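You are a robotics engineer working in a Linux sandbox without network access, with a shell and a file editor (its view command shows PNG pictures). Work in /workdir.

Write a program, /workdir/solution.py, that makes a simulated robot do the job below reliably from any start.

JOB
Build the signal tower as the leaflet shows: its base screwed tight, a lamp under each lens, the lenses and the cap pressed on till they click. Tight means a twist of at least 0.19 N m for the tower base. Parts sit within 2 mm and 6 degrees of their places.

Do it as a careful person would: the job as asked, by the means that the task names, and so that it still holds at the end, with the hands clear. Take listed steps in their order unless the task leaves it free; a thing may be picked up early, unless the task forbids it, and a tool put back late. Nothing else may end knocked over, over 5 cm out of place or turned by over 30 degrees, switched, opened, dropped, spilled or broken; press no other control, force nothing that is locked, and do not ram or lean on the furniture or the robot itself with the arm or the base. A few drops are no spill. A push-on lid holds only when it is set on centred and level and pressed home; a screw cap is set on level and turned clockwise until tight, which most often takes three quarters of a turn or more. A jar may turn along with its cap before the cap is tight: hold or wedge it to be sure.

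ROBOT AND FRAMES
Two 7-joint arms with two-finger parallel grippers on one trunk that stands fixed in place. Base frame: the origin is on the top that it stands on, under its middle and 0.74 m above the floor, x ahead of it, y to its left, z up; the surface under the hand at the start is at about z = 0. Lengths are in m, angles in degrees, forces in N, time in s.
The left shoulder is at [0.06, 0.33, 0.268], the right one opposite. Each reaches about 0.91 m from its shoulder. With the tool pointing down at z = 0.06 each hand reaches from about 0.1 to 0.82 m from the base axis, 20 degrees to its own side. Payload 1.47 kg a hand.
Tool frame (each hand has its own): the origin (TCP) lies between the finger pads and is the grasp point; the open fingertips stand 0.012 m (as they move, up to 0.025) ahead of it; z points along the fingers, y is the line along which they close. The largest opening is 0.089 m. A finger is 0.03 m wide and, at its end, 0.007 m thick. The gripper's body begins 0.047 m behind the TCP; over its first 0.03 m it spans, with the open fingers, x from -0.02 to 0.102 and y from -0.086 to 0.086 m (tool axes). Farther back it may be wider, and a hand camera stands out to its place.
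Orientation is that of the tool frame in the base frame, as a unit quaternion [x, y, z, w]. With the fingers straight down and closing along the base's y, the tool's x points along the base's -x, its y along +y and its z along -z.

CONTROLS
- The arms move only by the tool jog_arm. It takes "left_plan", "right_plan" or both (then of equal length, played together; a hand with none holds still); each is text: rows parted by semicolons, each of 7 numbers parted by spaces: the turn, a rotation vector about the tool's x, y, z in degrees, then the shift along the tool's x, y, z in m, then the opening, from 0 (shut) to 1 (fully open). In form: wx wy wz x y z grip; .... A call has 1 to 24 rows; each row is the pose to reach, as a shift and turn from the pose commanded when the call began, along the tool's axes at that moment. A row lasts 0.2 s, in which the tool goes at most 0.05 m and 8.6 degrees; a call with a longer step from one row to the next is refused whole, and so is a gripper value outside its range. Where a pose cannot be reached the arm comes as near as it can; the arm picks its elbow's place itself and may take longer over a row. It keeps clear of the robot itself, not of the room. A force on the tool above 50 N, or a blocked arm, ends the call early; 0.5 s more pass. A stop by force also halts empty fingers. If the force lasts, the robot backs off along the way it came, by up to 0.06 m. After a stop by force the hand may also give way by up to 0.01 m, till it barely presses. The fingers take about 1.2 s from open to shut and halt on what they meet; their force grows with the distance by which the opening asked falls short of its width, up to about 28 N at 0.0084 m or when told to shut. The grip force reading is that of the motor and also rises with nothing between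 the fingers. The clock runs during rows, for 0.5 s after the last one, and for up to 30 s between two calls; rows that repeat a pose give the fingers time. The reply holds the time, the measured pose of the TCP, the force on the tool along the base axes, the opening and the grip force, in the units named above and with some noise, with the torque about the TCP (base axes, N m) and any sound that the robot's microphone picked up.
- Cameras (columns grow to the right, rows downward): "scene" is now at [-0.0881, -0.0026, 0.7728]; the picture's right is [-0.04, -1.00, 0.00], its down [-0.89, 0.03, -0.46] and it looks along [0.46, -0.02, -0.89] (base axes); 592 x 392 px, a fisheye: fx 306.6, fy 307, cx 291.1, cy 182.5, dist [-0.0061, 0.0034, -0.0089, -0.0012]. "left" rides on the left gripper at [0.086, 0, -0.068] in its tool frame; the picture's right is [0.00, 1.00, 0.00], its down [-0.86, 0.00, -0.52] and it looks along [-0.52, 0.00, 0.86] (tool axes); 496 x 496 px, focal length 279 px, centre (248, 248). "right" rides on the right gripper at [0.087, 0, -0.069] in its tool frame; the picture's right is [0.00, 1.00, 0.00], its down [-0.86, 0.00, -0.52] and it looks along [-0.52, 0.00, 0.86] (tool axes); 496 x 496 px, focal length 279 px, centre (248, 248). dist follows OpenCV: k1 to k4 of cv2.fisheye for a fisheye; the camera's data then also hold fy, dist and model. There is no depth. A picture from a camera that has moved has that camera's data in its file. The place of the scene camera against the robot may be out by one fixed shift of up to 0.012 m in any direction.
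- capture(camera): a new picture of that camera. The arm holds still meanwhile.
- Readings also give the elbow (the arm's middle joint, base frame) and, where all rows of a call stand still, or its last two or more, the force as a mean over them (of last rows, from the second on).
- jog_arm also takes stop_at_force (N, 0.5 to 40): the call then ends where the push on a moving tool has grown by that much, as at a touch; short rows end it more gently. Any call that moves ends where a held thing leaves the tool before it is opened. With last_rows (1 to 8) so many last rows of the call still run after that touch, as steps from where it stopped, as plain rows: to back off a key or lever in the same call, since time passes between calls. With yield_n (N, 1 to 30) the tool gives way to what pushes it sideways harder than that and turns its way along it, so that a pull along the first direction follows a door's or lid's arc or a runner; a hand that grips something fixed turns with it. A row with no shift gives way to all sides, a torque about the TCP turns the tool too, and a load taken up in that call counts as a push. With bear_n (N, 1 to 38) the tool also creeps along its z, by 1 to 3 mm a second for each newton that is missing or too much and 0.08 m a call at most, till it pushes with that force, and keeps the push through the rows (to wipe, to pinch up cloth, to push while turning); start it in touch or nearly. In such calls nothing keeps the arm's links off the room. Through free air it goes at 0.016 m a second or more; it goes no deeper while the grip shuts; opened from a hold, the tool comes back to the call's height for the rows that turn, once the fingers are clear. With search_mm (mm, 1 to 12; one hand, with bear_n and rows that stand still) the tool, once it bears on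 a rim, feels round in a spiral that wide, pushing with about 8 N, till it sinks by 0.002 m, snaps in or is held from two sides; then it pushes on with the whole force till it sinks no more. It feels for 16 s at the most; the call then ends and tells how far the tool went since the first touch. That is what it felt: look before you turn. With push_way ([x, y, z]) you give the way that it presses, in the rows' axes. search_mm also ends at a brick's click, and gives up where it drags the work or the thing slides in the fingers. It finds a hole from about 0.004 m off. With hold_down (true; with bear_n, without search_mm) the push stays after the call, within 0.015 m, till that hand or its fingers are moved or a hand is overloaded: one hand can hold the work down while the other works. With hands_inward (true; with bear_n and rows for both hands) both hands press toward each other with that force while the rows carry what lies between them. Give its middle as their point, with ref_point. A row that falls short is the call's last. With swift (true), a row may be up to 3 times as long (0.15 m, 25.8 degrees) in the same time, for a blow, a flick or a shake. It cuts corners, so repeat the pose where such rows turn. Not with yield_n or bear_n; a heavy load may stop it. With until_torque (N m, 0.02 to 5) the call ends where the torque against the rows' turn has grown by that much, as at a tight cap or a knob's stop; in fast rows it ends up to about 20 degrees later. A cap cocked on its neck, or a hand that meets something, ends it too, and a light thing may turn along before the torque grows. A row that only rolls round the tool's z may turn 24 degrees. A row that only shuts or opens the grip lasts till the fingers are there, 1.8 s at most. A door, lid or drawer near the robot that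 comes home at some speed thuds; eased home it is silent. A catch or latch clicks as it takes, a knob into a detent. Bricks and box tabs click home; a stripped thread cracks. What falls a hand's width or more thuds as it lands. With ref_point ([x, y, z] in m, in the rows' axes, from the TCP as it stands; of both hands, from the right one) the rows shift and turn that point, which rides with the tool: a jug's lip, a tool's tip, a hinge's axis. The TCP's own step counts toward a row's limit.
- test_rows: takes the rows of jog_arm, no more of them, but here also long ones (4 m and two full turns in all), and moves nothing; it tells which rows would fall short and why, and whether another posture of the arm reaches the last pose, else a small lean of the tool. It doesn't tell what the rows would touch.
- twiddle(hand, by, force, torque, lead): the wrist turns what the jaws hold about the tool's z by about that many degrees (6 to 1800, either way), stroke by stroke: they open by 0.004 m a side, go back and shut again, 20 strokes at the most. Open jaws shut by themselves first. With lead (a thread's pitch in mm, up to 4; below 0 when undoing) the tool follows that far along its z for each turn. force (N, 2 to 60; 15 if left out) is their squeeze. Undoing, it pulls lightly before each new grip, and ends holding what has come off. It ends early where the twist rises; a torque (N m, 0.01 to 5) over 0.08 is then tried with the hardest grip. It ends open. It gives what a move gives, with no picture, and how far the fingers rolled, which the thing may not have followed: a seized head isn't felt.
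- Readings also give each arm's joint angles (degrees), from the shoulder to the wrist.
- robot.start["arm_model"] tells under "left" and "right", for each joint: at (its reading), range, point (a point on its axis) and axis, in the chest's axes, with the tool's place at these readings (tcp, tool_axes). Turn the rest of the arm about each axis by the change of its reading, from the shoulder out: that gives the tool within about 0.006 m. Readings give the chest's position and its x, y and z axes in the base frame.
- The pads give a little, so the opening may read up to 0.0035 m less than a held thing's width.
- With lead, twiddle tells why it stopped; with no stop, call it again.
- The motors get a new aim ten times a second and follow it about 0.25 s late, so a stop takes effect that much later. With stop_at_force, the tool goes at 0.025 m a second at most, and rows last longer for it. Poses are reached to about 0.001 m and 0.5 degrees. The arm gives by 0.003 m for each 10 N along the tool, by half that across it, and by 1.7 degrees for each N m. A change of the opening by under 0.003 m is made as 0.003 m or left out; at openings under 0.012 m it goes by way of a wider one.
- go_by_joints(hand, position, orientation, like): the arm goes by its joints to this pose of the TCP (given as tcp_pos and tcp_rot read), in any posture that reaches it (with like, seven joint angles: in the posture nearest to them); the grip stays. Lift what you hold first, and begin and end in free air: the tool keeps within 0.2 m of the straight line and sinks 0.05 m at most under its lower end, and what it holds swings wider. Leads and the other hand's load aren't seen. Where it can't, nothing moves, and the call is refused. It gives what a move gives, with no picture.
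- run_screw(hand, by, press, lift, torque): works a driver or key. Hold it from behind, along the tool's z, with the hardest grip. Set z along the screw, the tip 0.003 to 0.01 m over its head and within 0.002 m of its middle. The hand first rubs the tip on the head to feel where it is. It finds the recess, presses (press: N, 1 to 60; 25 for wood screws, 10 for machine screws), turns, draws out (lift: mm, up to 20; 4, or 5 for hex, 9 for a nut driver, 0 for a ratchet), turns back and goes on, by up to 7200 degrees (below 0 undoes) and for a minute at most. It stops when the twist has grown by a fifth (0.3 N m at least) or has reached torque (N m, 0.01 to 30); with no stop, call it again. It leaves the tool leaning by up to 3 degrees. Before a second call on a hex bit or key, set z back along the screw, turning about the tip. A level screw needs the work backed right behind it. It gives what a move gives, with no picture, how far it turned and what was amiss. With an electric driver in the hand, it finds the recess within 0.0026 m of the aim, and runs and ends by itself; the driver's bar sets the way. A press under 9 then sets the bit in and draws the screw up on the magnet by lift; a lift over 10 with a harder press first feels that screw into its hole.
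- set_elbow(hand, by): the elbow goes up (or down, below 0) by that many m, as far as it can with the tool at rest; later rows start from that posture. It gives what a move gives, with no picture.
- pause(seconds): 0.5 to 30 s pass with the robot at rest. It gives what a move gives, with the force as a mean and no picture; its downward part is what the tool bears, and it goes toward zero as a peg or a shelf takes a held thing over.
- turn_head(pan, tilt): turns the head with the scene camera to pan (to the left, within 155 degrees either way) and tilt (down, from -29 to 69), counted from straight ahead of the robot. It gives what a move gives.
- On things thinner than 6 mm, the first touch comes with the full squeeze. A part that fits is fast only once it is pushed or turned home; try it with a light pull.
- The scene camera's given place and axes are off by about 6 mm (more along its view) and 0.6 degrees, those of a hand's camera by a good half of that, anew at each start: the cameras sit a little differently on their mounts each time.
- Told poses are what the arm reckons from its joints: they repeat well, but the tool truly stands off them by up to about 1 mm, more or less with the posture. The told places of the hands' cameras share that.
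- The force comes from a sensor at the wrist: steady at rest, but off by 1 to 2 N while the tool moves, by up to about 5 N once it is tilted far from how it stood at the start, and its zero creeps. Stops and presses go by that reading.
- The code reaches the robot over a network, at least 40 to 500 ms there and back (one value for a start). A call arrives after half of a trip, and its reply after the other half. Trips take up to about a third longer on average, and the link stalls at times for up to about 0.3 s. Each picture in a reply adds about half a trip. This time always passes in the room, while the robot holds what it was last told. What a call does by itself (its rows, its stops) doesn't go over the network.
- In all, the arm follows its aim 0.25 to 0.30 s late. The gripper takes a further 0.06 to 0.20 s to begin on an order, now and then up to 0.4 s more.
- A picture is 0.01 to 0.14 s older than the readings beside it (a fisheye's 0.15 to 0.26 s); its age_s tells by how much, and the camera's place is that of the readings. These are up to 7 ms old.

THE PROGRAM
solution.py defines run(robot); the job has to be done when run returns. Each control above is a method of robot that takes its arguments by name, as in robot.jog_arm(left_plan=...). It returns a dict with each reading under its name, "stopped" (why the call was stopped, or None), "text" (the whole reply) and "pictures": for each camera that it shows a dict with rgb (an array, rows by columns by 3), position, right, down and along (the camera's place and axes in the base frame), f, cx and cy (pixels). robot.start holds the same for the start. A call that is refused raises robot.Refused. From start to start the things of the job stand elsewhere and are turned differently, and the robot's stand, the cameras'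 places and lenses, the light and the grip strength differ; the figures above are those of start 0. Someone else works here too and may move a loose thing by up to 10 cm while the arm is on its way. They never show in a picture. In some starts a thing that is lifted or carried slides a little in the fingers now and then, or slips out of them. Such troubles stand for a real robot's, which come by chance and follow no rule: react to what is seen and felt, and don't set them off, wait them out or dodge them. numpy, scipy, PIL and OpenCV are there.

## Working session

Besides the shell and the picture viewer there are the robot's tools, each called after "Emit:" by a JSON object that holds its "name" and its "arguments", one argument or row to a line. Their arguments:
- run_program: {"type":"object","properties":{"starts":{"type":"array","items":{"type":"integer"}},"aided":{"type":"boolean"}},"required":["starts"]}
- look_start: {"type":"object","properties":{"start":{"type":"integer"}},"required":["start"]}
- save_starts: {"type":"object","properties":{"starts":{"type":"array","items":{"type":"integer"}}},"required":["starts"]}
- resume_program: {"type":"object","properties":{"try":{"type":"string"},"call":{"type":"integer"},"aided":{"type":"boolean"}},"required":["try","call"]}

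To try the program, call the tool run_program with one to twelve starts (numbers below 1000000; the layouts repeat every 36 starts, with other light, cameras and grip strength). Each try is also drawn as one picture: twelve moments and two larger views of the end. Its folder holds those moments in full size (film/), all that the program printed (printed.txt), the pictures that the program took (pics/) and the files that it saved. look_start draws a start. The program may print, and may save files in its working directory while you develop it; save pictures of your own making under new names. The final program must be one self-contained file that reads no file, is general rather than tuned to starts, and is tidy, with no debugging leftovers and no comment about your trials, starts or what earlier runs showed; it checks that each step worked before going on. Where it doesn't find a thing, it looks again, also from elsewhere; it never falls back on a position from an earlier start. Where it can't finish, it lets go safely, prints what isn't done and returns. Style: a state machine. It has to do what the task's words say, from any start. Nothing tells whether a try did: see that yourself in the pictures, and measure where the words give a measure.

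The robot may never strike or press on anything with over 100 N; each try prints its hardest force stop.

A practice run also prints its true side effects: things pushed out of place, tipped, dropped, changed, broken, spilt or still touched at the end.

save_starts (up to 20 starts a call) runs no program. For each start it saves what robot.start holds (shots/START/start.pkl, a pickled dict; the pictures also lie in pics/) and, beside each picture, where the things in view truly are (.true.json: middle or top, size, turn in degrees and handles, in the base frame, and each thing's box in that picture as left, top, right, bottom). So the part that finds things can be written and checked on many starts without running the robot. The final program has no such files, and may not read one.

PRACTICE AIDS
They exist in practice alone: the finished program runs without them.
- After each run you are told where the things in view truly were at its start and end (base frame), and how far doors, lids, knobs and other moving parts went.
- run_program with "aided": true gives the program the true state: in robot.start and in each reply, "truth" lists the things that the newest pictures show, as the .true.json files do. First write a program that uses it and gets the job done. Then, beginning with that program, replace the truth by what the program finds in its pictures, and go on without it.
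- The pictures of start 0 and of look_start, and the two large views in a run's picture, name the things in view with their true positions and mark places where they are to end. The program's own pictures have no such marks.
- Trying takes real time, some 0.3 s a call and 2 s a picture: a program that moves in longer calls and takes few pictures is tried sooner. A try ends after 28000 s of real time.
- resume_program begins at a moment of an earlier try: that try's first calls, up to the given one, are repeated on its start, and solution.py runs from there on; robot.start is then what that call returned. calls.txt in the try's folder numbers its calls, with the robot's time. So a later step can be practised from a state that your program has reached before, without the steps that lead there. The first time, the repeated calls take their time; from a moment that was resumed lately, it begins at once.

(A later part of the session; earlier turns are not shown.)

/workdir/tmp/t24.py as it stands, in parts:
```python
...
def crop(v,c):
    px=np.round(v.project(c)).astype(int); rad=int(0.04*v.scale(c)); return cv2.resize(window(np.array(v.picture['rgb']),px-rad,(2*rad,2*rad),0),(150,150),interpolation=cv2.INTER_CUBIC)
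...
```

View /workdir/runs/058_start121/film.png

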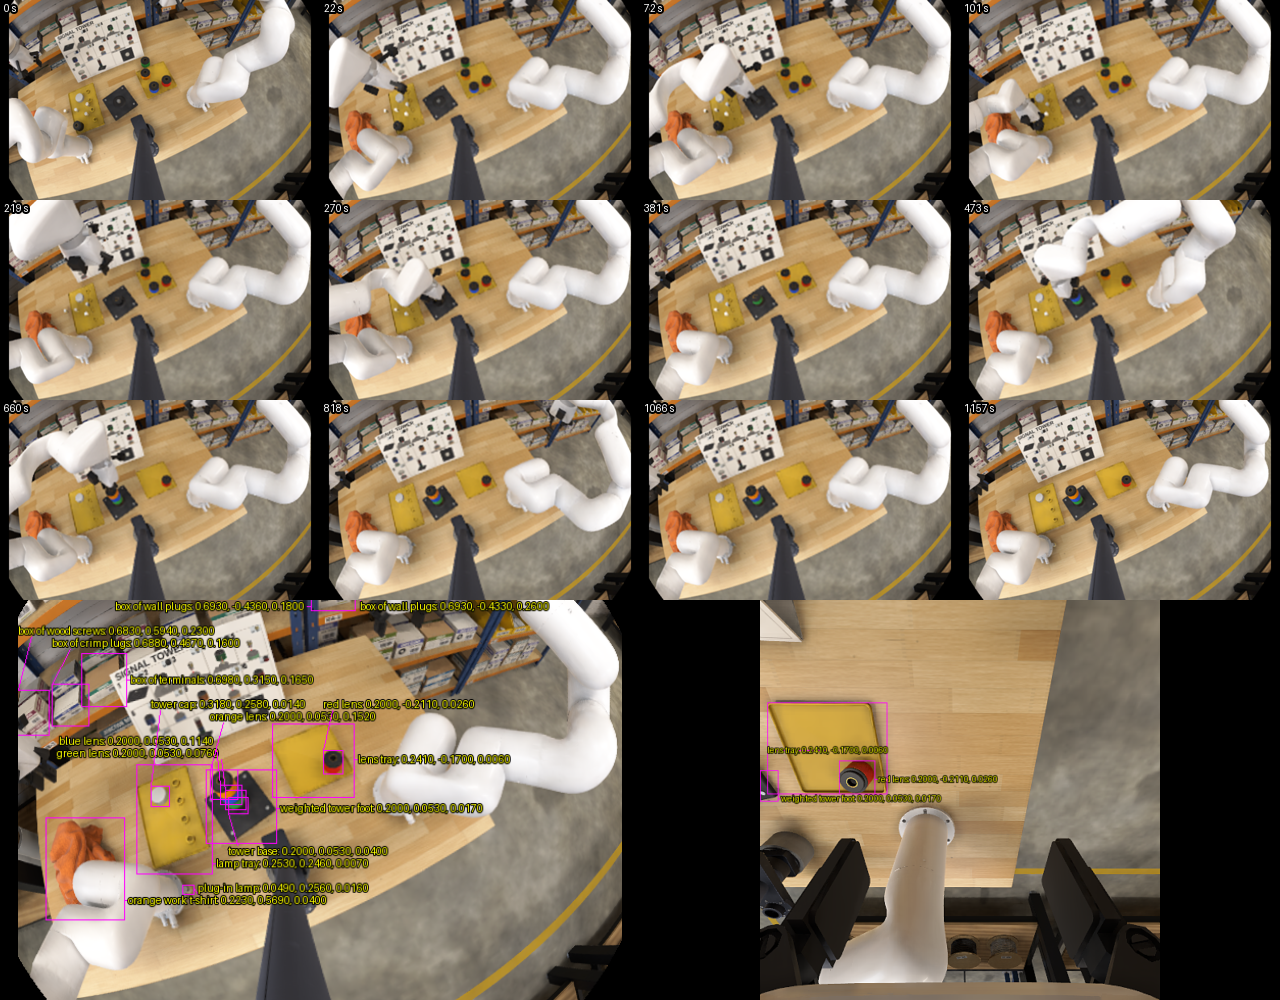

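```bash
cd /workdir && cat src/job.py
```

```text
# ---------------------------------------------------------------------------- the job

SURVEY_PLACES = ((0.26, 0.38), (0.42, 0.34), (0.42, 0.13), (0.25, 0.12))
SEARCH_PLACES = SURVEY_PLACES + ((0.34, 0.0), (0.14, 0.15), (0.36, 0.52), (0.54, 0.44), (0.18, 0.54),
                                 (0.02, 0.16), (0.0, 0.52))
CALIBRATION_SIGHTS = ((0, 0.24, 0.02), (-75, 0.18, 0.04), (0, 0.17, 0.05), (75, 0.20, 0.02))    # turn, distance, ahead
SIGHT_DISTANCES = (0.13, 0.16, 0.20, 0.25, 0.30)
FINGER_ROOM, TIPPING_LEAN = 0.016, 30
TIGHT_TORQUE, LEAST_TWIST = 0.30, 0.24       # N m
SEAT_FORCE, CLICK_FORCES, MEND_FORCE = 8.0, (22.0, 28.0, 34.0), 21.0
ATTEMPTS_A_PART = 20


class GivingUp(Exception):
    """A part has been tried often enough."""


class State(Enum):
    PREPARE = auto()
    SURVEY = auto()
    CALIBRATE = auto()
    CHOOSE = auto()
    SEARCH = auto()
    APPROACH = auto()
    GRIP = auto()
    SET_DOWN = auto()
    CARRY = auto()
    SEAT = auto()
    SCREW = auto()
    PRESS = auto()
    INSPECT = auto()
    CLEAR = auto()
    MEND = auto()
    RECOVER = auto()
    FINISH = auto()
    END = auto()


@dataclass
class Plan:
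    """How a part is taken."""
    part: Part
    hand: Hand
    grasp: Pose
    set_down_lean: float = None     # none if it goes straight to the tower
    sight: Pose = None              # from where it is looked at first
    cost: float = 0.0
    rescues: int = 0                # how often the part was to be set down after a trouble

    @property
    def opening(self):
        return self.part.width(self.grasp.axes[:, 1]) + FINGER_ROOM

    def warns_of(self, hand, grasp):
        """What a grasp costs more, now that this plan has failed."""
        change = wrap(grasp.turn - self.grasp.turn)
        if apart(grasp.point, self.grasp.point) > 0.04 or abs(wrap(2 * change)) > 50:
            return 0
        return 40 if hand is self.hand and abs(change) < 90 else 12


def sighting(pose, target, distance):
    """The pose, shifted so that its camera sees the target from this far, along the fingers."""
    return pose.with_point([0.086 - 0.09 * distance, 0, distance - 0.068], target)


def grasp_pose(part, turn, lean, ground):
    """Where the tool stands to take the part."""
    across = heading(turn + 90)
    if part.lying:      # so near its top that the fingers clear the table once it is stood up
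        point = part.at(max(part.shape.height / 2, 0.022))
        point -= (point - part.centre) @ across * across
    else:
        point = part.top - (part.shape.grip_depth - 0.008) * UP
    reach = tip_reach(part.width(across))
    pose = Pose(point, turn, lean).with_point([0, 0, reach - 0.008], point)
    lowest = pose.to_base([[x, 0, reach] for x in (-0.015, 0.015)])[:, 2].min()
    return pose.shifted(max(ground + 0.002 - lowest, 0) * UP)


def ways_to_take(part):
    """Each is the tool's turn and lean, the lean at which the part is set down again if it is, and a cost.

    A fallen part is tipped a quarter turn nearer to upright, or else moved to where it can be.
    """
    if part.upright:
        return [(turn, lean, None, 0.4 * lean) for turn in range(-180, 180, 10) for lean in (0, 10, 18, 25)]
    turns = azimuth(part.axis) + np.arange(0, 360, 90 if part.lying else 15)
    return ([(turn, TIPPING_LEAN, TIPPING_LEAN - 90, 20) for turn in (turns[:1] if part.lying else turns)]
            + [(turn, lean, lean, 70 + 0.2 * abs(lean)) for turn in turns for lean in (-30, -15, 0, 15, 25)])


def places_round(likely):
    """Where to look for a thing: where it is likely to be, then ever farther from there."""
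    places = [np.array([x, y * sign, 0]) for x, y in SEARCH_PLACES for sign in (1, -1)]
    return [likely * [1, 1, 0]] + sorted(places, key=lambda place: apart(place, likely))


class Guess:
    """Where round its measured place a hole may lie, given the spots that were tried in vain."""

    def __init__(self, play):
        span = np.arange(-0.005, 0.0051, 0.0002)
        self.offsets = np.dstack(np.meshgrid(span, span, [0.0]))
        self.play = play
        distance = np.linalg.norm(self.offsets, axis=2)
        self.odds = np.exp(-0.5 * (distance / 0.0008) ** 2) + 0.03 * np.exp(-0.5 * (distance / 0.002) ** 2)

    def best(self):
        odds = ndimage.gaussian_filter(self.odds, 0.5 * self.play / 0.0002, mode="constant")
        return self.offsets[np.unravel_index(odds.argmax(), odds.shape)]

    def rule_out(self, offset):
        distance = np.linalg.norm(self.offsets[..., :2] - offset[:2], axis=2)
        self.odds *= 1 - 0.97 * np.exp(-(distance / self.play) ** 6)


class Job:
    """The state machine; each state is a method that returns the next state."""

    def __init__(self, robot):
        readings = dict(robot.start)
        self.hands = [Hand(side, robot, readings) for side in ("left", "right")]
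        self.hand = self.hands[0]
        self.room = Room()
        self.ready = False          # whether the table is surveyed and the cameras are calibrated
        self.plan = None            # for the part in work
        self.failed_plans = []
        self.free_place = None      # where a part was last set down
        self.seating = None         # how the tool is turned to put it on the tower
        self.fastened = False       # whether it has been screwed or pressed on
        self.twist = 0.0            # what the base took, in N m
        self.attempts = 0
        self.clicks = 0             # how many had been heard when the part was taken
        self.search_places = []
        self.suspects = [LEAFLET[:count] for count in 2 * (3, 5, 7, 9)]     # the tower up to each lens
        self.trouble = None         # what went wrong last
        self.failed_in = None       # and in which state

    def run(self):
        """Goes from state to state till the end, and tells what is done."""
        state = State.PREPARE
        while state is not State.END:
            try:
                state = self.step(state)
            except (Trouble, ValueError) as trouble:
                self.trouble, self.failed_in = str(trouble), state
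                state = State.END if state is State.FINISH else State.RECOVER
            except GivingUp:
                state = State.FINISH
        left = LEAFLET[len(self.room.tower):]
        if left:
            print(f"Not done: {', '.join(left)} ({self.trouble or 'it was tried again and again'}).")
        elif self.unlatched() > 0:
            print("Not done: all parts are on the tower, but not all of them were heard to click.")
        else:
            print(f"The tower is built: the base took {self.twist:.2f} N m, and the lenses and the cap clicked.")

    def step(self, state):
        return getattr(self, state.name.lower())()

    # ------------------------------------------------------------------------ helpers

    @property
    def wanted(self):
        return LEAFLET[len(self.room.tower)]

    def count_attempt(self):
        self.attempts += 1
        if self.attempts > ATTEMPTS_A_PART:
            raise GivingUp

    def heard(self, sound):
        return sum(hand.heard.count(sound) for hand in self.hands)

    def unlatched(self):
        """How many of the lenses and the cap on the tower are loose, going by what was heard."""
        pressed = [kind for kind in self.room.tower if kind not in ("base", "lamp")]
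        return len(pressed) - self.heard("snap") + self.heard("pop")

    def travel(self, goal):
        self.hand.travel(goal, Clearance(self.room.heights()))

    def use(self, hand):
        """Takes this hand for the next moves, with the other one out of the way."""
        if hand is not self.hand:
            self.travel(self.hand.parking)
            self.hand.park()
            self.hand = hand

    def hand_on_side(self, point):
        return self.hands[0 if point[1] > 0 else 1]

    def best_pose(self, poses, points, clearance):
        return min(poses, key=lambda pose: self.hand.strain(pose) + clearance.cost(pose.to_base(points)))

    def overlook(self, target):
        """A view of the table round the target from high up."""
        poses = [Pose(target, turn, -8).with_point([0.01, 0, 0.31], target) for turn in range(-180, 180, 15)]
        self.travel(self.best_pose(poses, self.hand.points(), Clearance(self.room.heights())))
        return self.hand.look()

    def seek_foot(self, likely):
        """Looks at one place after another till the foot is in view."""
        for place in places_round(likely):
            self.use(self.hand if abs(place[1]) < 0.2 else self.hand_on_side(place))
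            view = self.overlook(place)
            self.room.note(view)
            if find_foot(view):
                return
        raise Trouble("the foot wasn't found")

    def plan_grasp(self, part):
        """The plan that keeps clearest of things, of the arms' limits and of what has failed."""
        around, everything = Clearance(self.room.heights(without=part)), Clearance(self.room.heights())
        ground = self.room.ground(part.centre)
        plans = []
        for turn, lean, set_down_lean, extra in ways_to_take(part):
            width = part.width(heading(turn + 90))
            points = hand_points(width, width + FINGER_ROOM)
            grasp = grasp_pose(part, turn, lean, ground)
            extra += around.cost(grasp.to_base(points))
            stances = [grasp] if part.upright else [Pose(part.top, turn + change) for change in (0, 90, 180, 270)]
            for stance, distance in product(stances, SIGHT_DISTANCES):
                sight = sighting(stance, part.top, distance)
                cost = extra + 25 * distance + everything.cost(sight.to_base(points))
                for hand in self.hands:
                    own = (hand.strain(grasp) + 0.7 * hand.strain(sight) + (hand is not self.hand)
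                           + sum(plan.warns_of(hand, grasp) for plan in self.failed_plans))
                    plans.append(Plan(part, hand, grasp, set_down_lean, sight, cost + own))
        return min(plans, key=lambda plan: plan.cost)

    def gauge(self, view=None):
        """Allows for how far the held part has slid down in the fingers; a lamp is too small to tell."""
        hand = self.hand
        part = hand.pose.carries(hand.load)
        if part.kind != "lamp":
            slide = find_slide(view or hand.look(), part)
            hand.load = hand.pose.holds(part.moved(part.centre - slide * UP))

    def check_colour(self, view):
        """Makes sure of the held lens or base, now that nothing hides its wall."""
        load = self.hand.load
        if load.family == "socket":
            wall = see_wall(view, self.hand.pose.carries(load), held=True)
            if wall_kind(wall) not in (load.kind, "lens"):
                load.kind, load.wall = wall_kind(wall), wall
                raise Trouble(f"the {load.kind} was taken for the {self.wanted}")

    def let_go(self):
        """Opens the fingers and lifts them off the part."""
        hand, load = self.hand, self.hand.load
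        hand.set_opening(max(hand.load_width(), hand.gap) + FINGER_ROOM)
        hand.load = None
        lowest = hand.pose.to_base(hand.points())[:, 2].min()
        hand.rise(hand.pose.carries(load).top[2] + 0.012 - lowest)

    def free_hand(self):
        """Opens the fingers, after lowering what they still hold on to whatever is below."""
        hand = self.hand
        hand.ease()
        if hand.has_load():
            hand.feel(0.02, pace=0.003)
        hand.load = None
        hand.set_opening(min(hand.gap + FINGER_ROOM, FULL_GAP))

    def over_tower(self, top, gap, change=0):
        """An upright pose with the fingertips at this height on the tower's axis, turned by about change."""
        point, turn = self.room.foot.centre + (top + tip_reach(gap)) * UP, self.hand.pose.turn + change
        clearance, points = Clearance(self.room.heights(tower=False)), hand_points(gap)
        return min((Pose(point, turn + more) for more in range(-180, 180, 15)), key=lambda pose:
                   self.hand.strain(pose) + clearance.cost(pose.to_base(points)) + abs(pose.turn - turn) / 15)

    def measure_tower(self):
        """The parts that the tower's top stands for, and the last one as measured; no parts if it is unclear."""
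        stages = [LEAFLET[:count] for count in range(len(self.room.tower) + 1, 0, -1)]
        top = self.room.on_tower(stages[0]).top
        self.hand.opening = 0.075
        for change in (0, 70, -140):
            pose, views = self.over_tower(top[2] + 0.045, FULL_GAP, change), []
            for sight in (pose, sighting(pose, top, 0.13)):
                self.travel(sight)
                views.append(self.hand.look())
            for stage in stages:
                found = triangulate(*views, self.room.on_tower(stage), 0.015)
                if found:
                    return stage, found
        return (), None

    # ------------------------------------------------------------------------ states

    def prepare(self):
        """Parks both hands, the outer one first."""
        for hand in sorted(self.hands, key=lambda hand: -abs(hand.pose.point[1])):
            hand.withdraw()
        return State.SURVEY

    def survey(self):
        """Each hand looks over its side of the table."""
        views = []
        for hand in self.hands:
            self.use(hand)
            views += [self.overlook(np.array([x, y * hand.sign, 0])) for x, y in SURVEY_PLACES]
        self.room.chart(views)
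        for view in views:
            self.room.note(view)
        if not self.room.foot:
            self.seek_foot(np.mean([view.origin for view in views], axis=0))
        return State.CALIBRATE

    def calibrate(self):
        """Finds how each hand's camera sits on its mount, and with that where the foot stands."""
        for hand in self.hands[::-1]:
            self.use(hand)
            for twist in (0, 35, -35):
                views = []
                for change, distance, ahead in CALIBRATION_SIGHTS:
                    target = self.room.foot.centre + BOLT_TOP * UP
                    turn = hand.outward(Pose(target, 0)) + change + twist
                    pose = Pose(target, turn).with_point([ahead, 0, distance - 0.068], target)
                    self.travel(pose)
                    views.append(hand.look())
                    self.room.foot = find_foot(views[-1]) or self.room.foot
                result = calibrate(views)
                if result:
                    break
            else:
                raise Trouble("the views of the foot don't agree")
            hand.mount, self.room.foot = result
        self.ready = True
        return State.CHOOSE

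    def choose(self):
        """Picks the next part of the leaflet, and the hand and grasp for it."""
        if len(self.room.tower) == len(LEAFLET):
            return State.MEND if self.unlatched() > 0 and self.suspects else State.FINISH
        socket = self.wanted not in ("lamp", "cap")
        parts = [part for part in self.room.parts if part.kind == self.wanted or (socket and part.kind == "lens")]
< truncated lines 341-350 >
...not self.search_places:
            self.trouble = f"no {self.wanted} was found"
            return State.FINISH
        target = self.search_places.pop(0)
        self.use(self.hand_on_side(target))
        self.room.note(self.overlook(target))
        return State.CHOOSE

    def approach(self):
        """Looks at the part from above and again from just over it, with the fingers ready."""
        room, hand, expected = self.room, self.plan.hand, self.plan.part
        self.search_places = places_round(expected.centre)
        self.use(hand)
        hand.opening = self.plan.opening
        self.travel(self.plan.sight)
        above = hand.look()
        room.forget(expected)
        part = next((part for part in room.note(above)
                     if part.family == expected.family and apart(part.centre, expected.centre) < 0.02), None)
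        if not part:
            return State.CHOOSE
        plan = self.plan = self.plan_grasp(part)
        if plan.hand is not hand:
            return State.CHOOSE
        hand.opening = plan.opening
        lowest = plan.grasp.to_base(hand_points(plan.opening))[:, 2].min()
        hand.travel(plan.grasp.shifted((part.top[2] + 0.012 - lowest) * UP), Clearance(room.heights(without=part)))
        if not part.upright:
            return State.GRIP
        close = hand.look()
        found = triangulate(above, close, part, 0.012)
        if not found:
            self.failed_plans.append(plan)
            self.trouble = f"the {part.kind} couldn't be measured"
            return State.CHOOSE
        part.centre = found.centre
        if part.family == "socket":
            part.identify(see_wall(close, part))
        if part.kind != self.wanted:
            return State.CHOOSE
        plan.grasp = grasp_pose(part, plan.grasp.turn, plan.grasp.lean, part.at(0)[2])
        propped = (part.at(0)[2] > room.ground(part.centre) + 0.0035
                   or (part.family == "socket" and found.quality < 0.8))
        if propped and (self.free_place is None or apart(part.centre, self.free_place) > 0.02):
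            plan.set_down_lean = plan.grasp.lean
        return State.GRIP

    def grip(self):
        """Takes the part, and checks by the fingers' gap that it has it."""
        hand, part, grasp = self.hand, self.plan.part, self.plan.grasp
        hand.opening = self.plan.opening
        hand.move(grasp.at_height(hand.aim.point[2]))
        if hand.feel(grasp.point[2], 5, 0.003) and hand.pose.point[2] > grasp.point[2] + 0.004:
            raise Trouble(f"the fingers met something over the {part.kind}")
        hand.set_opening(0.0)
        hand.load = hand.pose.holds(part)
        hand.load.centre[1] = 0
        self.room.forget(part)
        if not hand.has_load():
            raise Trouble(f"the fingers missed the {part.kind}, or caught something with it")
        hand.rise(0.02)
        self.fastened, self.clicks = False, self.heard("snap")
        return State.CARRY if self.plan.set_down_lean is None else State.SET_DOWN

    def set_down(self):
        """Sets the held part on a free place, where it can be taken well again."""
        hand, load = self.hand, self.hand.load
        heights = self.room.heights()
        clearance = Clearance(heights)
        taken = (heights > 0) | (self.room.sorts != WOOD)
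        space = cv2.distanceTransform(np.uint8(~taken), cv2.DIST_L2, 3) * CELL
        here = hand.unwound(hand.pose)
        plans = []
        for place in self.room.places[::12, ::12].reshape(-1, 3):
            room = lookup(space, place) - load.shape.radius
            if room < 0.015 or not 0.24 < apart(place, hand.shoulder) < 0.55 or place[0] < 0.18:
                continue
            for turn in range(-180, 180, 20):
                pose = Pose(place, turn, self.plan.set_down_lean)
                pose = pose.with_point(load.centre, place + (pose.carries(load).half_height + 0.001) * UP)
                part = pose.carries(load)
                poses = [pose] + [grasp_pose(part, azimuth(part.axis), TIPPING_LEAN, 0)] * bool(part.lying)
                plans.append((sum(map(hand.strain, poses)) + 20 * apart(place, here.point) + 200 * max(0.05 - room, 0)
                              + abs(hand.unwound(pose).turn - here.turn) / 60, poses))
        points = hand_points(hand.gap, hand.gap + FINGER_ROOM)
        plans = sorted(plans, key=lambda plan: plan[0])[:1000]
        pose = min(plans, key=lambda plan: plan[0] + sum(clearance.cost(p.to_base(points)) for p in plan[1]))[1][0]
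        hand.travel(pose.shifted(0.018 * UP), clearance)
        hand.feel(pose.point[2] - 0.012, pace=0.0015)
        part = hand.pose.carries(load)
        self.let_go()
        self.room.parts.append(part.moved(part.centre, part.axis * [1, 1, 0] if part.lying else part.axis.round()))
        self.free_place = part.centre
        return State.INSPECT if self.trouble else State.CHOOSE

    def carry(self):
        """Brings the part beside the tower's top and finds where it has to go."""
        hand, room = self.hand, self.room
        for _ in range(3):
            goal = room.on_tower(room.tower + [self.wanted])
            target = room.foot.centre + room.tower_top() * UP
            around, everything = Clearance(room.heights(tower=False)), Clearance(room.heights())
            points = hand_points(hand.gap, hand.gap + FINGER_ROOM)
            plans = []
            for turn in range(-180, 180, 10):
                seat = Pose(target, turn, self.plan.grasp.lean).with_point(hand.load.centre, goal.centre)
                cost = hand.strain(seat) + around.cost(seat.to_base(points)) + abs(wrap(turn - hand.pose.turn)) / 60
                for distance in SIGHT_DISTANCES[:3]:
                    sight = (sighting(seat, target, distance) if room.tower
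                             else seat.with_point([0.06, 0, distance - 0.01], target))
                    plans.append((cost + 25 * distance + 0.7 * hand.strain(sight)
                                  + everything.cost(sight.to_base(hand.points())), seat, sight))
            _, seat, sight = min(plans, key=lambda plan: plan[0])
            hand.travel(sight, everything)
            view = hand.look()
            foot = find_foot(view)
            if room.tower:
                top = spot(view, room.on_tower(room.tower), 0.02)
                axis = top and top.centre * [1, 1, 0]
            else:
                axis = foot and foot.centre
            if axis is not None and apart(axis, target) < 0.02:
                room.foot = Foot(axis, (foot or room.foot).turn)
                self.seating = seat
                self.gauge(view)
                self.check_colour(view)
                return State.SEAT
            room.foot = foot or find_foot(self.overlook(room.foot.centre)) or room.foot
        raise Trouble("the tower's top doesn't look as it should")

    def seat(self):
        """Lowers the part over its place, and tries round about where it meets a rim.

        A lens or the cap is let go just short of its catch, so that the grip can't lever the tower.
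        """
        hand, kind = self.hand, self.wanted
        goal = self.room.on_tower(self.room.tower + [kind])
        rest = goal.centre + (BASE_LOOSE - BASE_SEAT if kind == "base" else 0) * UP
        rim = SOCKET_DEPTH if kind == "lamp" else SPIGOT
        floor = -0.006 if kind in ("base", "lamp") else 0.0036

        def holding_at(offset):
            return self.seating.with_point(hand.load.centre, rest + offset)

        def offset_now():
            return hand.pose.carries(hand.load).centre - rest

        hand.move(holding_at(max(self.room.tower_top() + 0.012 - goal.at(0)[2], offset_now()[2]) * UP))
        guess = Guess(0.0015)
        for _ in range(10):
            hand.move(holding_at(guess.best() + (rim + 0.009) * UP))
            self.gauge()
            lowest = holding_at(floor * UP).point[2]
            hand.feel(lowest)
            hand.push(lowest, SEAT_FORCE)
            if not hand.has_load():
                raise Trouble(f"the {kind} slipped out")
            if offset_now()[2] > 0.8 * rim:
                self.gauge()
            if offset_now()[2] <= 0.8 * rim or self.heard("snap") > self.clicks:
                self.let_go()
                self.fastened = kind == "lamp"
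                return {"base": State.SCREW, "lamp": State.INSPECT}.get(kind, State.PRESS)
            guess.rule_out(offset_now())
            hand.rise(rim + 0.009 - offset_now()[2])
        raise Trouble(f"the {kind} doesn't go on")

    def screw(self):
        """Runs the base down its thread, then tightens it while bearing down on the foot."""
        hand, shape = self.hand, SHAPES["base"]
        width = 2 * shape.radius
        pose = self.over_tower(BASE_LOOSE + shape.height - 0.031, width)
        hand.opening = width + FINGER_ROOM
        hand.move(pose.at_height(max(hand.aim.point[2], pose.point[2] + 0.045)))
        if hand.feel(pose.point[2], 5, 0.003):
            raise Trouble("the fingers met something over the base")
        for _ in range(3):
            if hand.drive("twiddle", by=1320, force=25, torque=0.15, lead=1000 * THREAD_PITCH):
                break
            hand.move(pose.at_height(hand.pose.point[2]))
        pose = hand.unwound(pose.shifted((BASE_SEAT - BASE_LOOSE) * UP))
        for _ in range(6):
            hand.move(pose)
            slack = hand.reading("wrist_torque")[2]
            hand.set_opening(0.0)
            hand.jog(line(pose, pose.turned(-59), turn=3), bear_n=12, until_torque=TIGHT_TORQUE)
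            hand.aim = hand.pose
            hand.jog([hand.aim.turned(-3)] * 3)       # takes up the wrist's spring-back, to read the twist
            self.twist = hand.reading("wrist_torque")[2] - slack
            hand.set_opening(width + FINGER_ROOM)
            if self.twist > LEAST_TWIST:
                self.fastened = True
                hand.withdraw()
                return State.INSPECT
        raise Trouble("the base doesn't come tight")

    def press(self):
        """Presses on the part's top with the shut fingers till it clicks."""
        hand = self.hand
        pose = self.over_tower(self.room.on_tower(self.room.tower + [self.wanted]).top[2], 0.0)
        hand.move(pose.at_height(max(hand.aim.point[2], pose.point[2] + 0.022)))
        hand.set_opening(0.0)
        for force in CLICK_FORCES:
            hand.move(pose.shifted(0.012 * UP))
            if hand.feel(pose.point[2] + 0.0035):       # it stands too high to be in its seat
                hand.rise(0.009)
                return State.INSPECT
            hand.push(pose.point[2] - 0.005, force)
            hand.rise(0.009)
            if self.heard("snap") > self.clicks:
                break
        self.fastened = True
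        return State.INSPECT

    def inspect(self):
        """Looks at the tower's top from above and from aslant, and goes on from what stands there."""
        room = self.room
        stage, found = self.measure_tower()
        if not stage:
            self.count_attempt()
            was = room.foot.centre
            self.seek_foot(was)
            return State.INSPECT if apart(was, room.foot.centre) > 0.005 else State.CLEAR
        if len(stage) <= len(room.tower):
            room.tower = list(stage)
            return State.CHOOSE
        goal = room.on_tower(stage)
        centred, high = apart(found.centre, goal.centre) < 0.003, found.centre[2] - goal.centre[2]
        if centred and high < 0.003 and (self.fastened or goal.kind == "lamp"):
            room.tower.append(goal.kind)
            self.attempts, self.fastened, self.trouble = 0, False, None
            return State.CHOOSE
        self.count_attempt()
        if centred and goal.kind == "base" and high < BASE_LOOSE - BASE_SEAT + 0.003:
            return State.SCREW
        return State.PRESS if centred and high < 0.003 else State.CLEAR

    def clear(self):
        """Takes off whatever sits amiss on the last socket."""
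        hand, room = self.hand, self.room
        self.trouble = "something sat amiss on the tower"
        sockets = [kind for kind in room.tower if kind != "lamp"]
        floor = room.on_tower(sockets).top[2] if sockets else STUD_TOP
        pose = self.over_tower(floor + 0.002, 0.018)
        hand.opening = FULL_GAP
        self.travel(pose.shifted(0.05 * UP))
        hand.feel(pose.point[2], 5, 0.003)
        hand.set_opening(0.0)
        part = Part(self.wanted if hand.gap > 0.04 else "lamp", room.foot.centre + floor * UP)
        if hand.gap > 0.008:
            hand.load = hand.pose.holds(part.moved(part.top))
        hand.rise(0.035)
        self.plan, self.fastened = Plan(part, hand, pose, set_down_lean=0), False
        return State.SET_DOWN if hand.load else State.CHOOSE

    def mend(self):
        """Takes a lens that may have come loose from the side, and presses it on again."""
        lens = self.room.on_tower(self.suspects.pop(0))
        width = 2 * lens.shape.radius
        clearance, points = Clearance(self.room.heights(tower=False)), hand_points(width, width + FINGER_ROOM)
        plans = []
        for hand in self.hands:
            for turn in range(-180, 180, 10):
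                grasp = Pose(lens.centre, turn, -80).with_point([0, 0, 0.012], lens.centre - 0.002 * UP)
                ready = grasp.shifted(-0.06 * grasp.axes[:, 2])
                cost = sum(hand.strain(pose) + clearance.cost(pose.to_base(points)) for pose in (grasp, ready))
                plans.append((cost, hand, grasp, ready))
        _, hand, grasp, ready = min(plans, key=lambda plan: plan[0])
        self.use(hand)
        hand.opening = width + FINGER_ROOM
        hand.withdraw()
        self.travel(ready.shifted(0.12 * UP))
        hand.drive("set_elbow", by=0.15)
        self.travel(ready)
        hand.move(grasp)
        hand.set_opening(0.0)
        hand.push(grasp.point[2] - 0.006, MEND_FORCE)
        hand.set_opening(width + FINGER_ROOM)
        hand.move(ready)
        return State.CHOOSE

    def recover(self):
        """Gets the hand free after a trouble."""
        hand = self.hand
        if self.failed_in in (State.APPROACH, State.GRIP):
            self.failed_plans.append(self.plan)
        if hand.has_load() and self.plan.rescues < 2:
            self.plan.rescues += 1
            self.plan.set_down_lean = self.plan.set_down_lean or self.plan.grasp.lean
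            hand.ease()
            hand.withdraw()
            return State.SET_DOWN
        self.count_attempt()
        if hand.load is not None:
            self.search_places = places_round(hand.pose.point)
        self.free_hand()
        hand.withdraw()
        return State.INSPECT if self.ready else State.PREPARE

    def finish(self):
        """Lets go and takes the hand away."""
        self.free_hand()
        self.travel(self.hand.parking)
        return State.END


def run(robot):
    Job(robot).run()
```

```bash
cd /workdir && ls runs/058_start121/pics | tr '\n' ' ' | cut -c1-3000; echo; sed -n 1,110p runs/058_start121/calls.txt | cut -c1-170
```

```text
000_left.json 000_left.png 000_right.json 000_right.png 000_scene.json 000_scene.png 008_left.json 008_left.png 011_left.json 011_left.png 013_left.json 013_left.png 016_left.json 016_left.png 021_right.json 021_right.png 023_right.json 023_right.png 026_right.json 026_right.png 028_right.json 028_right.png 031_right.json 031_right.png 033_right.json 033_right.png 036_right.json 036_right.png 038_right.json 038_right.png 044_left.json 044_left.png 046_left.json 046_left.png 049_left.json 049_left.png 051_left.json 051_left.png 054_left.json 054_left.png 056_left.json 056_left.png 064_left.json 064_left.png 068_left.json 068_left.png 092_left.json 092_left.png 095_left.json 095_left.png 099_left.json 099_left.png 101_left.json 101_left.png 108_left.json 108_left.png 122_left.json 122_left.png 124_left.json 124_left.png 129_right.json 129_right.png 131_right.json 131_right.png 134_right.json 134_right.png 136_right.json 136_right.png 138_right.json 138_right.png 145_right.json 145_right.png 148_right.json 148_right.png 174_right.json 174_right.png 176_right.json 176_right.png 181_left.json 181_left.png 183_left.json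 183_left.png 189_left.json 189_left.png 209_left.json 209_left.png 211_left.json 211_left.png 215_right.json 215_right.png 217_right.json 217_right.png 224_right.json 224_right.png 227_right.json 227_right.png 251_right.json 251_right.png 253_right.json 253_right.png 258_left.json 258_left.png 260_left.json 260_left.png 266_left.json 266_left.png 285_left.json 285_left.png 287_left.json 287_left.png 292_right.json 292_right.png 294_right.json 294_right.png 300_right.json 300_right.png 303_right.json 303_right.png 330_right.json 330_right.png 332_right.json 332_right.png 337_left.json 337_left.png 339_left.json 339_left.png 341_left.json 341_left.png 343_left.json 343_left.png 349_left.json 349_left.png 362_left.json 362_left.png 364_left.json 364_left.png 368_right.json 368_right.png 370_right.json 370_right.png 372_right.json 372_right.png 375_right.json 375_right.png 377_right.json 377_right.png 379_right.json 379_right.png 381_right.json 381_right.png 383_right.json 383_right.png 387_left.json 387_left.png 391_right.json 391_right.png 396_left.json 396_left.png 400_right.json 400_right.png 402_right.json 402_right.png 404_right.json 404_right.png 409_left.json 409_left.png 414_right.json 414_right.png 418_left.json 418_left.png 420_left.json 420_left.png 422_left.json 422_left.png 427_right.json 427_right.png 429_right.json 429_right.png 432_right.json 432_right.png 434_right.json 434_right.png 436_right.json 436_right.png 438_right.json 438_right.png 440_right.json 440_right.png 442_right.json 442_right.png 444_right.json 444_right.png 446_right.json 446_right.png 448_right.json 448_right.png 450_right.json 450_right.png 453_right.json 453_right.png 455_right.json 455_right.png 457_right.json 457_right.png 461_left.json 461_left.png 463_left.json 463_left.png 465_left.json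 465_left.png 467_left.json 467_left.png 469_left.json 469_le

1 1.6 s jog_arm
2 5.3 s go_by_joints
3 6.9 s jog_arm
4 11.0 s go_by_joints
5 13.3 s jog_arm
6 13.4 s capture
7 16.3 s jog_arm
8 16.4 s capture
9 19.4 s jog_arm
10 19.5 s capture
11 22.3 s jog_arm
12 22.4 s capture
13 25.8 s jog_arm
14 26.6 s go_by_joints
15 28.9 s jog_arm
16 29.0 s capture
17 31.9 s jog_arm
18 31.9 s capture
19 35.0 s jog_arm
20 35.1 s capture
21 37.9 s jog_arm
22 38.0 s capture
23 49.6 s jog_arm
24 49.7 s capture
25 53.4 s jog_arm
26 53.5 s capture
27 57.2 s jog_arm
28 57.2 s capture
29 61.0 s jog_arm
30 61.1 s capture
31 67.3 s jog_arm
32 68.4 s go_by_joints
33 72.4 s jog_arm
34 72.5 s capture
35 76.3 s jog_arm
36 76.4 s capture
37 80.0 s jog_arm
38 80.1 s capture
39 84.0 s jog_arm
40 84.1 s capture
41 89.6 s jog_arm
42 89.7 s capture
43 93.9 s jog_arm
44 94.0 s capture
45 96.1 s jog_arm
46 99.5 s jog_arm
47 101.5 s jog_arm
48 102.7 s jog_arm
49 106.4 s jog_arm
50 106.5 s capture
51 108.5 s jog_arm
52 110.1 s jog_arm
53 110.2 s capture
54 115.6 s jog_arm
55 116.8 s jog_arm
56 118.0 s jog_arm
57 119.3 s jog_arm
58 120.7 s jog_arm
59 121.9 s jog_arm
60 123.4 s jog_arm
61 125.2 s jog_arm
62 129.1 s jog_arm
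63 207.0 s twiddle
64 210.8 s jog_arm
65 212.7 s jog_arm
66 214.1 s jog_arm
67 215.3 s jog_arm
68 216.5 s jog_arm
69 219.4 s jog_arm
70 221.9 s go_by_joints
71 226.8 s jog_arm
72 226.9 s capture
73 231.5 s jog_arm
74 231.6 s capture
75 242.9 s jog_arm
76 243.8 s jog_arm
77 243.9 s capture
78 249.2 s jog_arm
79 249.3 s capture
80 251.4 s jog_arm
81 254.1 s jog_arm
82 255.5 s jog_arm
83 256.7 s jog_arm
84 260.4 s jog_arm
85 260.5 s capture
86 262.4 s jog_arm
87 263.7 s jog_arm
88 269.1 s jog_arm
89 270.3 s jog_arm
90 271.5 s jog_arm
91 272.7 s jog_arm
92 273.9 s jog_arm
93 275.2 s jog_arm
94 276.8 s jog_arm
95 278.0 s jog_arm
96 279.2 s jog_arm
97 280.9 s jog_arm
98 281.0 s capture
99 283.2 s jog_arm
100 283.3 s capture
101 289.2 s jog_arm
102 290.2 s go_by_joints
103 295.9 s jog_arm
104 296.0 s capture
105 302.6 s jog_arm
106 302.7 s capture
107 307.1 s jog_arm
108 307.2 s capture
109 313.7 s jog_arm
110 313.8 s capture
```

```bash
cd /workdir && python3 -c "
from PIL import Image
fs=['00_0s','01_22s','02_72s','03_101s','04_219s','05_270s']
ims=[Image.open(f'runs/058_start121/film/{f}.png').convert('RGB') for f in fs]
print(ims[0].size)
W=Image.new('RGB',(3*560,2*560))
for i,im in enumerate(ims):
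    w,h=im.size
    c=im.crop((int(w*0.05),int(h*0.3),int(w*0.42),int(h*0.3)+int(w*0.37))).resize((560,560),Image.LANCZOS)
    W.paste(c,((i%3)*560,(i//3)*560))
W.save('tmp/a.png')
"
```

```text
(640, 400)
```

View /workdir/tmp/a.png

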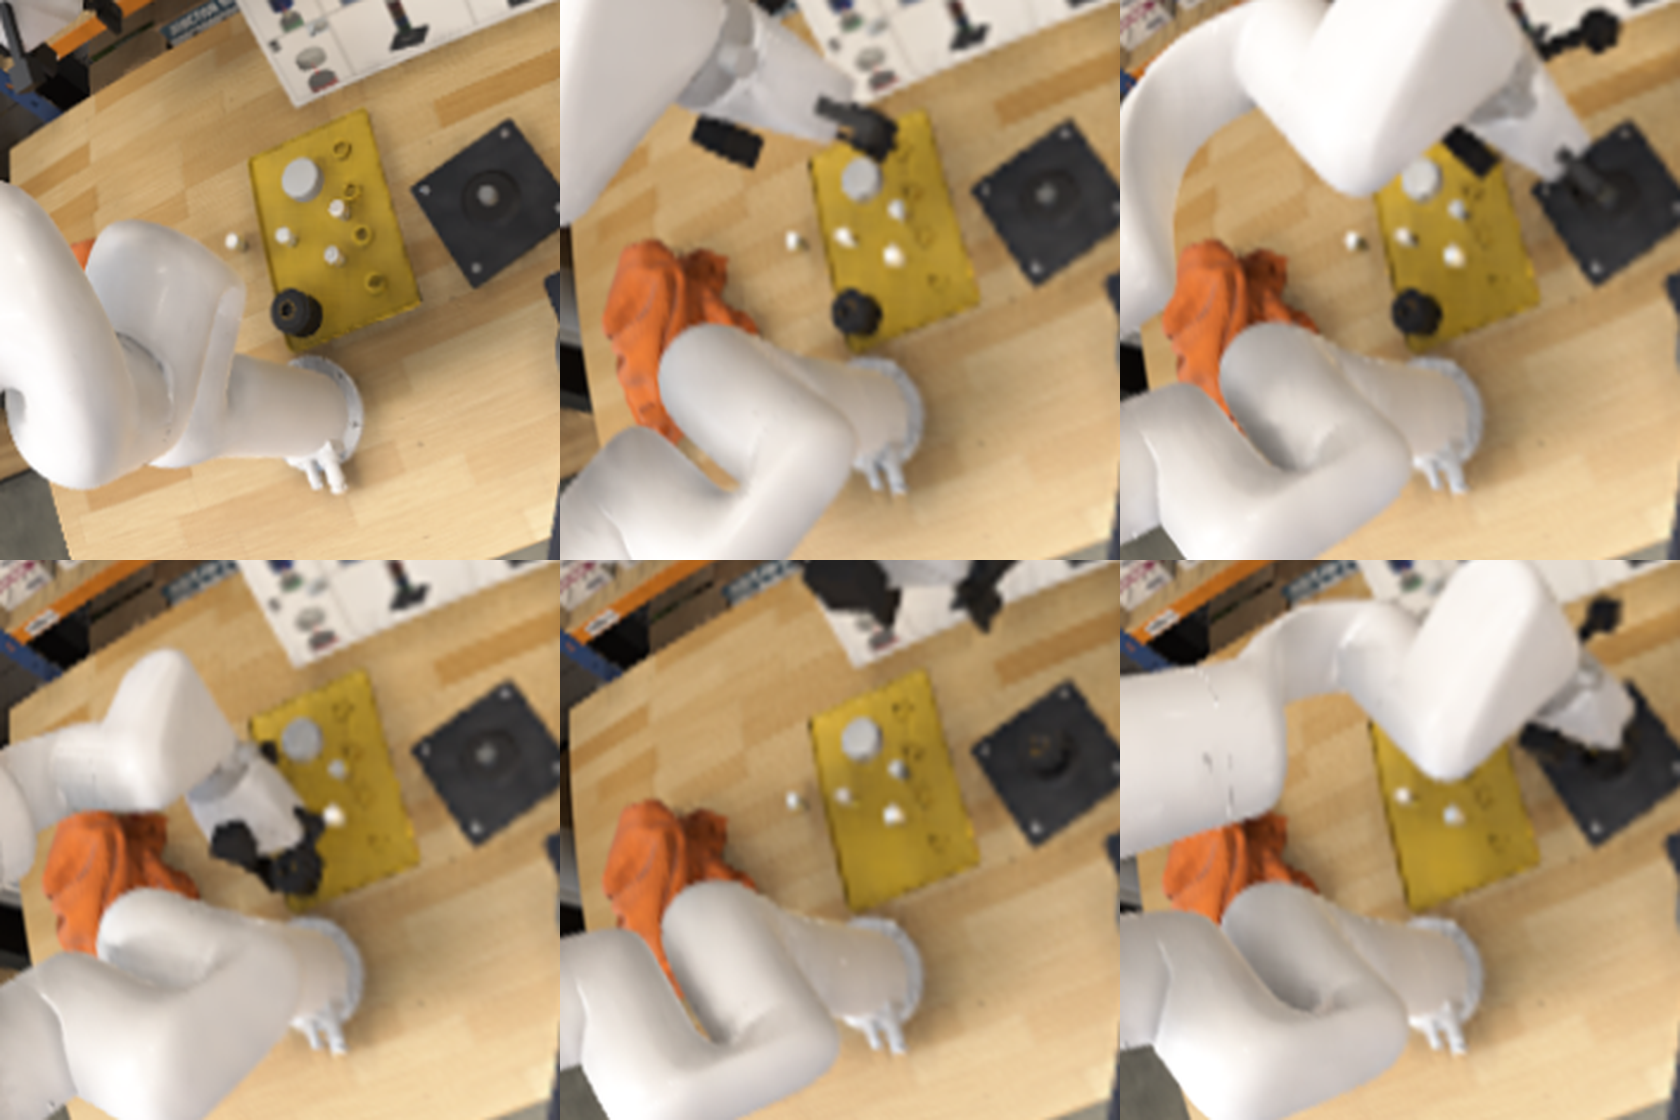

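```bash
cd /workdir && python3 -c "
from PIL import Image, ImageDraw
fs=['181_left','183_left','258_left','260_left','337_left','339_left','341_left','343_left','349_left','362_left','364_left','387_left']
W=Image.new('RGB',(4*420,3*420))
for i,f in enumerate(fs):
    im=Image.open(f'runs/058_start121/pics/{f}.png').convert('RGB').resize((420,420),Image.LANCZOS)
    ImageDraw.Draw(im).text((4,4),f,fill=(255,0,0))
    W.paste(im,((i%4)*420,(i//4)*420))
W.save('tmp/a.png')
"; grep -n "" runs/058_start121/calls.txt | sed -n 290,350p | cut -d: -f2 | tr '\n' ';'
```

```text
290 616.1 s jog_arm;291 617.9 s jog_arm;292 618.0 s capture;293 620.2 s jog_arm;294 620.3 s capture;295 626.2 s jog_arm;296 627.3 s go_by_joints;297 631.0 s jog_arm;298 631.1 s capture;299 636.1 s jog_arm;300 636.2 s capture;301 640.5 s jog_arm;302 640.6 s capture;303 645.3 s jog_arm;304 645.4 s capture;305 647.5 s jog_arm;306 650.3 s jog_arm;307 651.8 s jog_arm;308 653.0 s jog_arm;309 656.6 s jog_arm;310 656.7 s capture;311 658.6 s jog_arm;312 659.8 s jog_arm;313 664.1 s jog_arm;314 665.3 s jog_arm;315 666.5 s jog_arm;316 667.7 s jog_arm;317 669.0 s jog_arm;318 670.6 s jog_arm;319 671.8 s jog_arm;320 673.0 s jog_arm;321 675.0 s jog_arm;322 675.0 s capture;323 677.2 s jog_arm;324 677.3 s capture;325 682.1 s jog_arm;326 683.0 s go_by_joints;327 687.5 s jog_arm;328 687.6 s capture;329 691.5 s jog_arm;330 691.6 s capture;331 694.3 s jog_arm;332 694.4 s capture;333 698.2 s jog_arm;334 698.3 s capture;335 701.1 s jog_arm;336 701.2 s capture;337 705.0 s jog_arm;338 705.1 s capture;339 709.0 s jog_arm;340 709.1 s capture;341 714.0 s jog_arm;342 714.1 s capture;343 718.5 s jog_arm;344 719.5 s go_by_joints;345 722.7 s jog_arm;346 722.8 s capture;347 726.8 s jog_arm;348 727.6 s go_by_joints;349 729.9 s jog_arm;350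 730.0 s capture;
```

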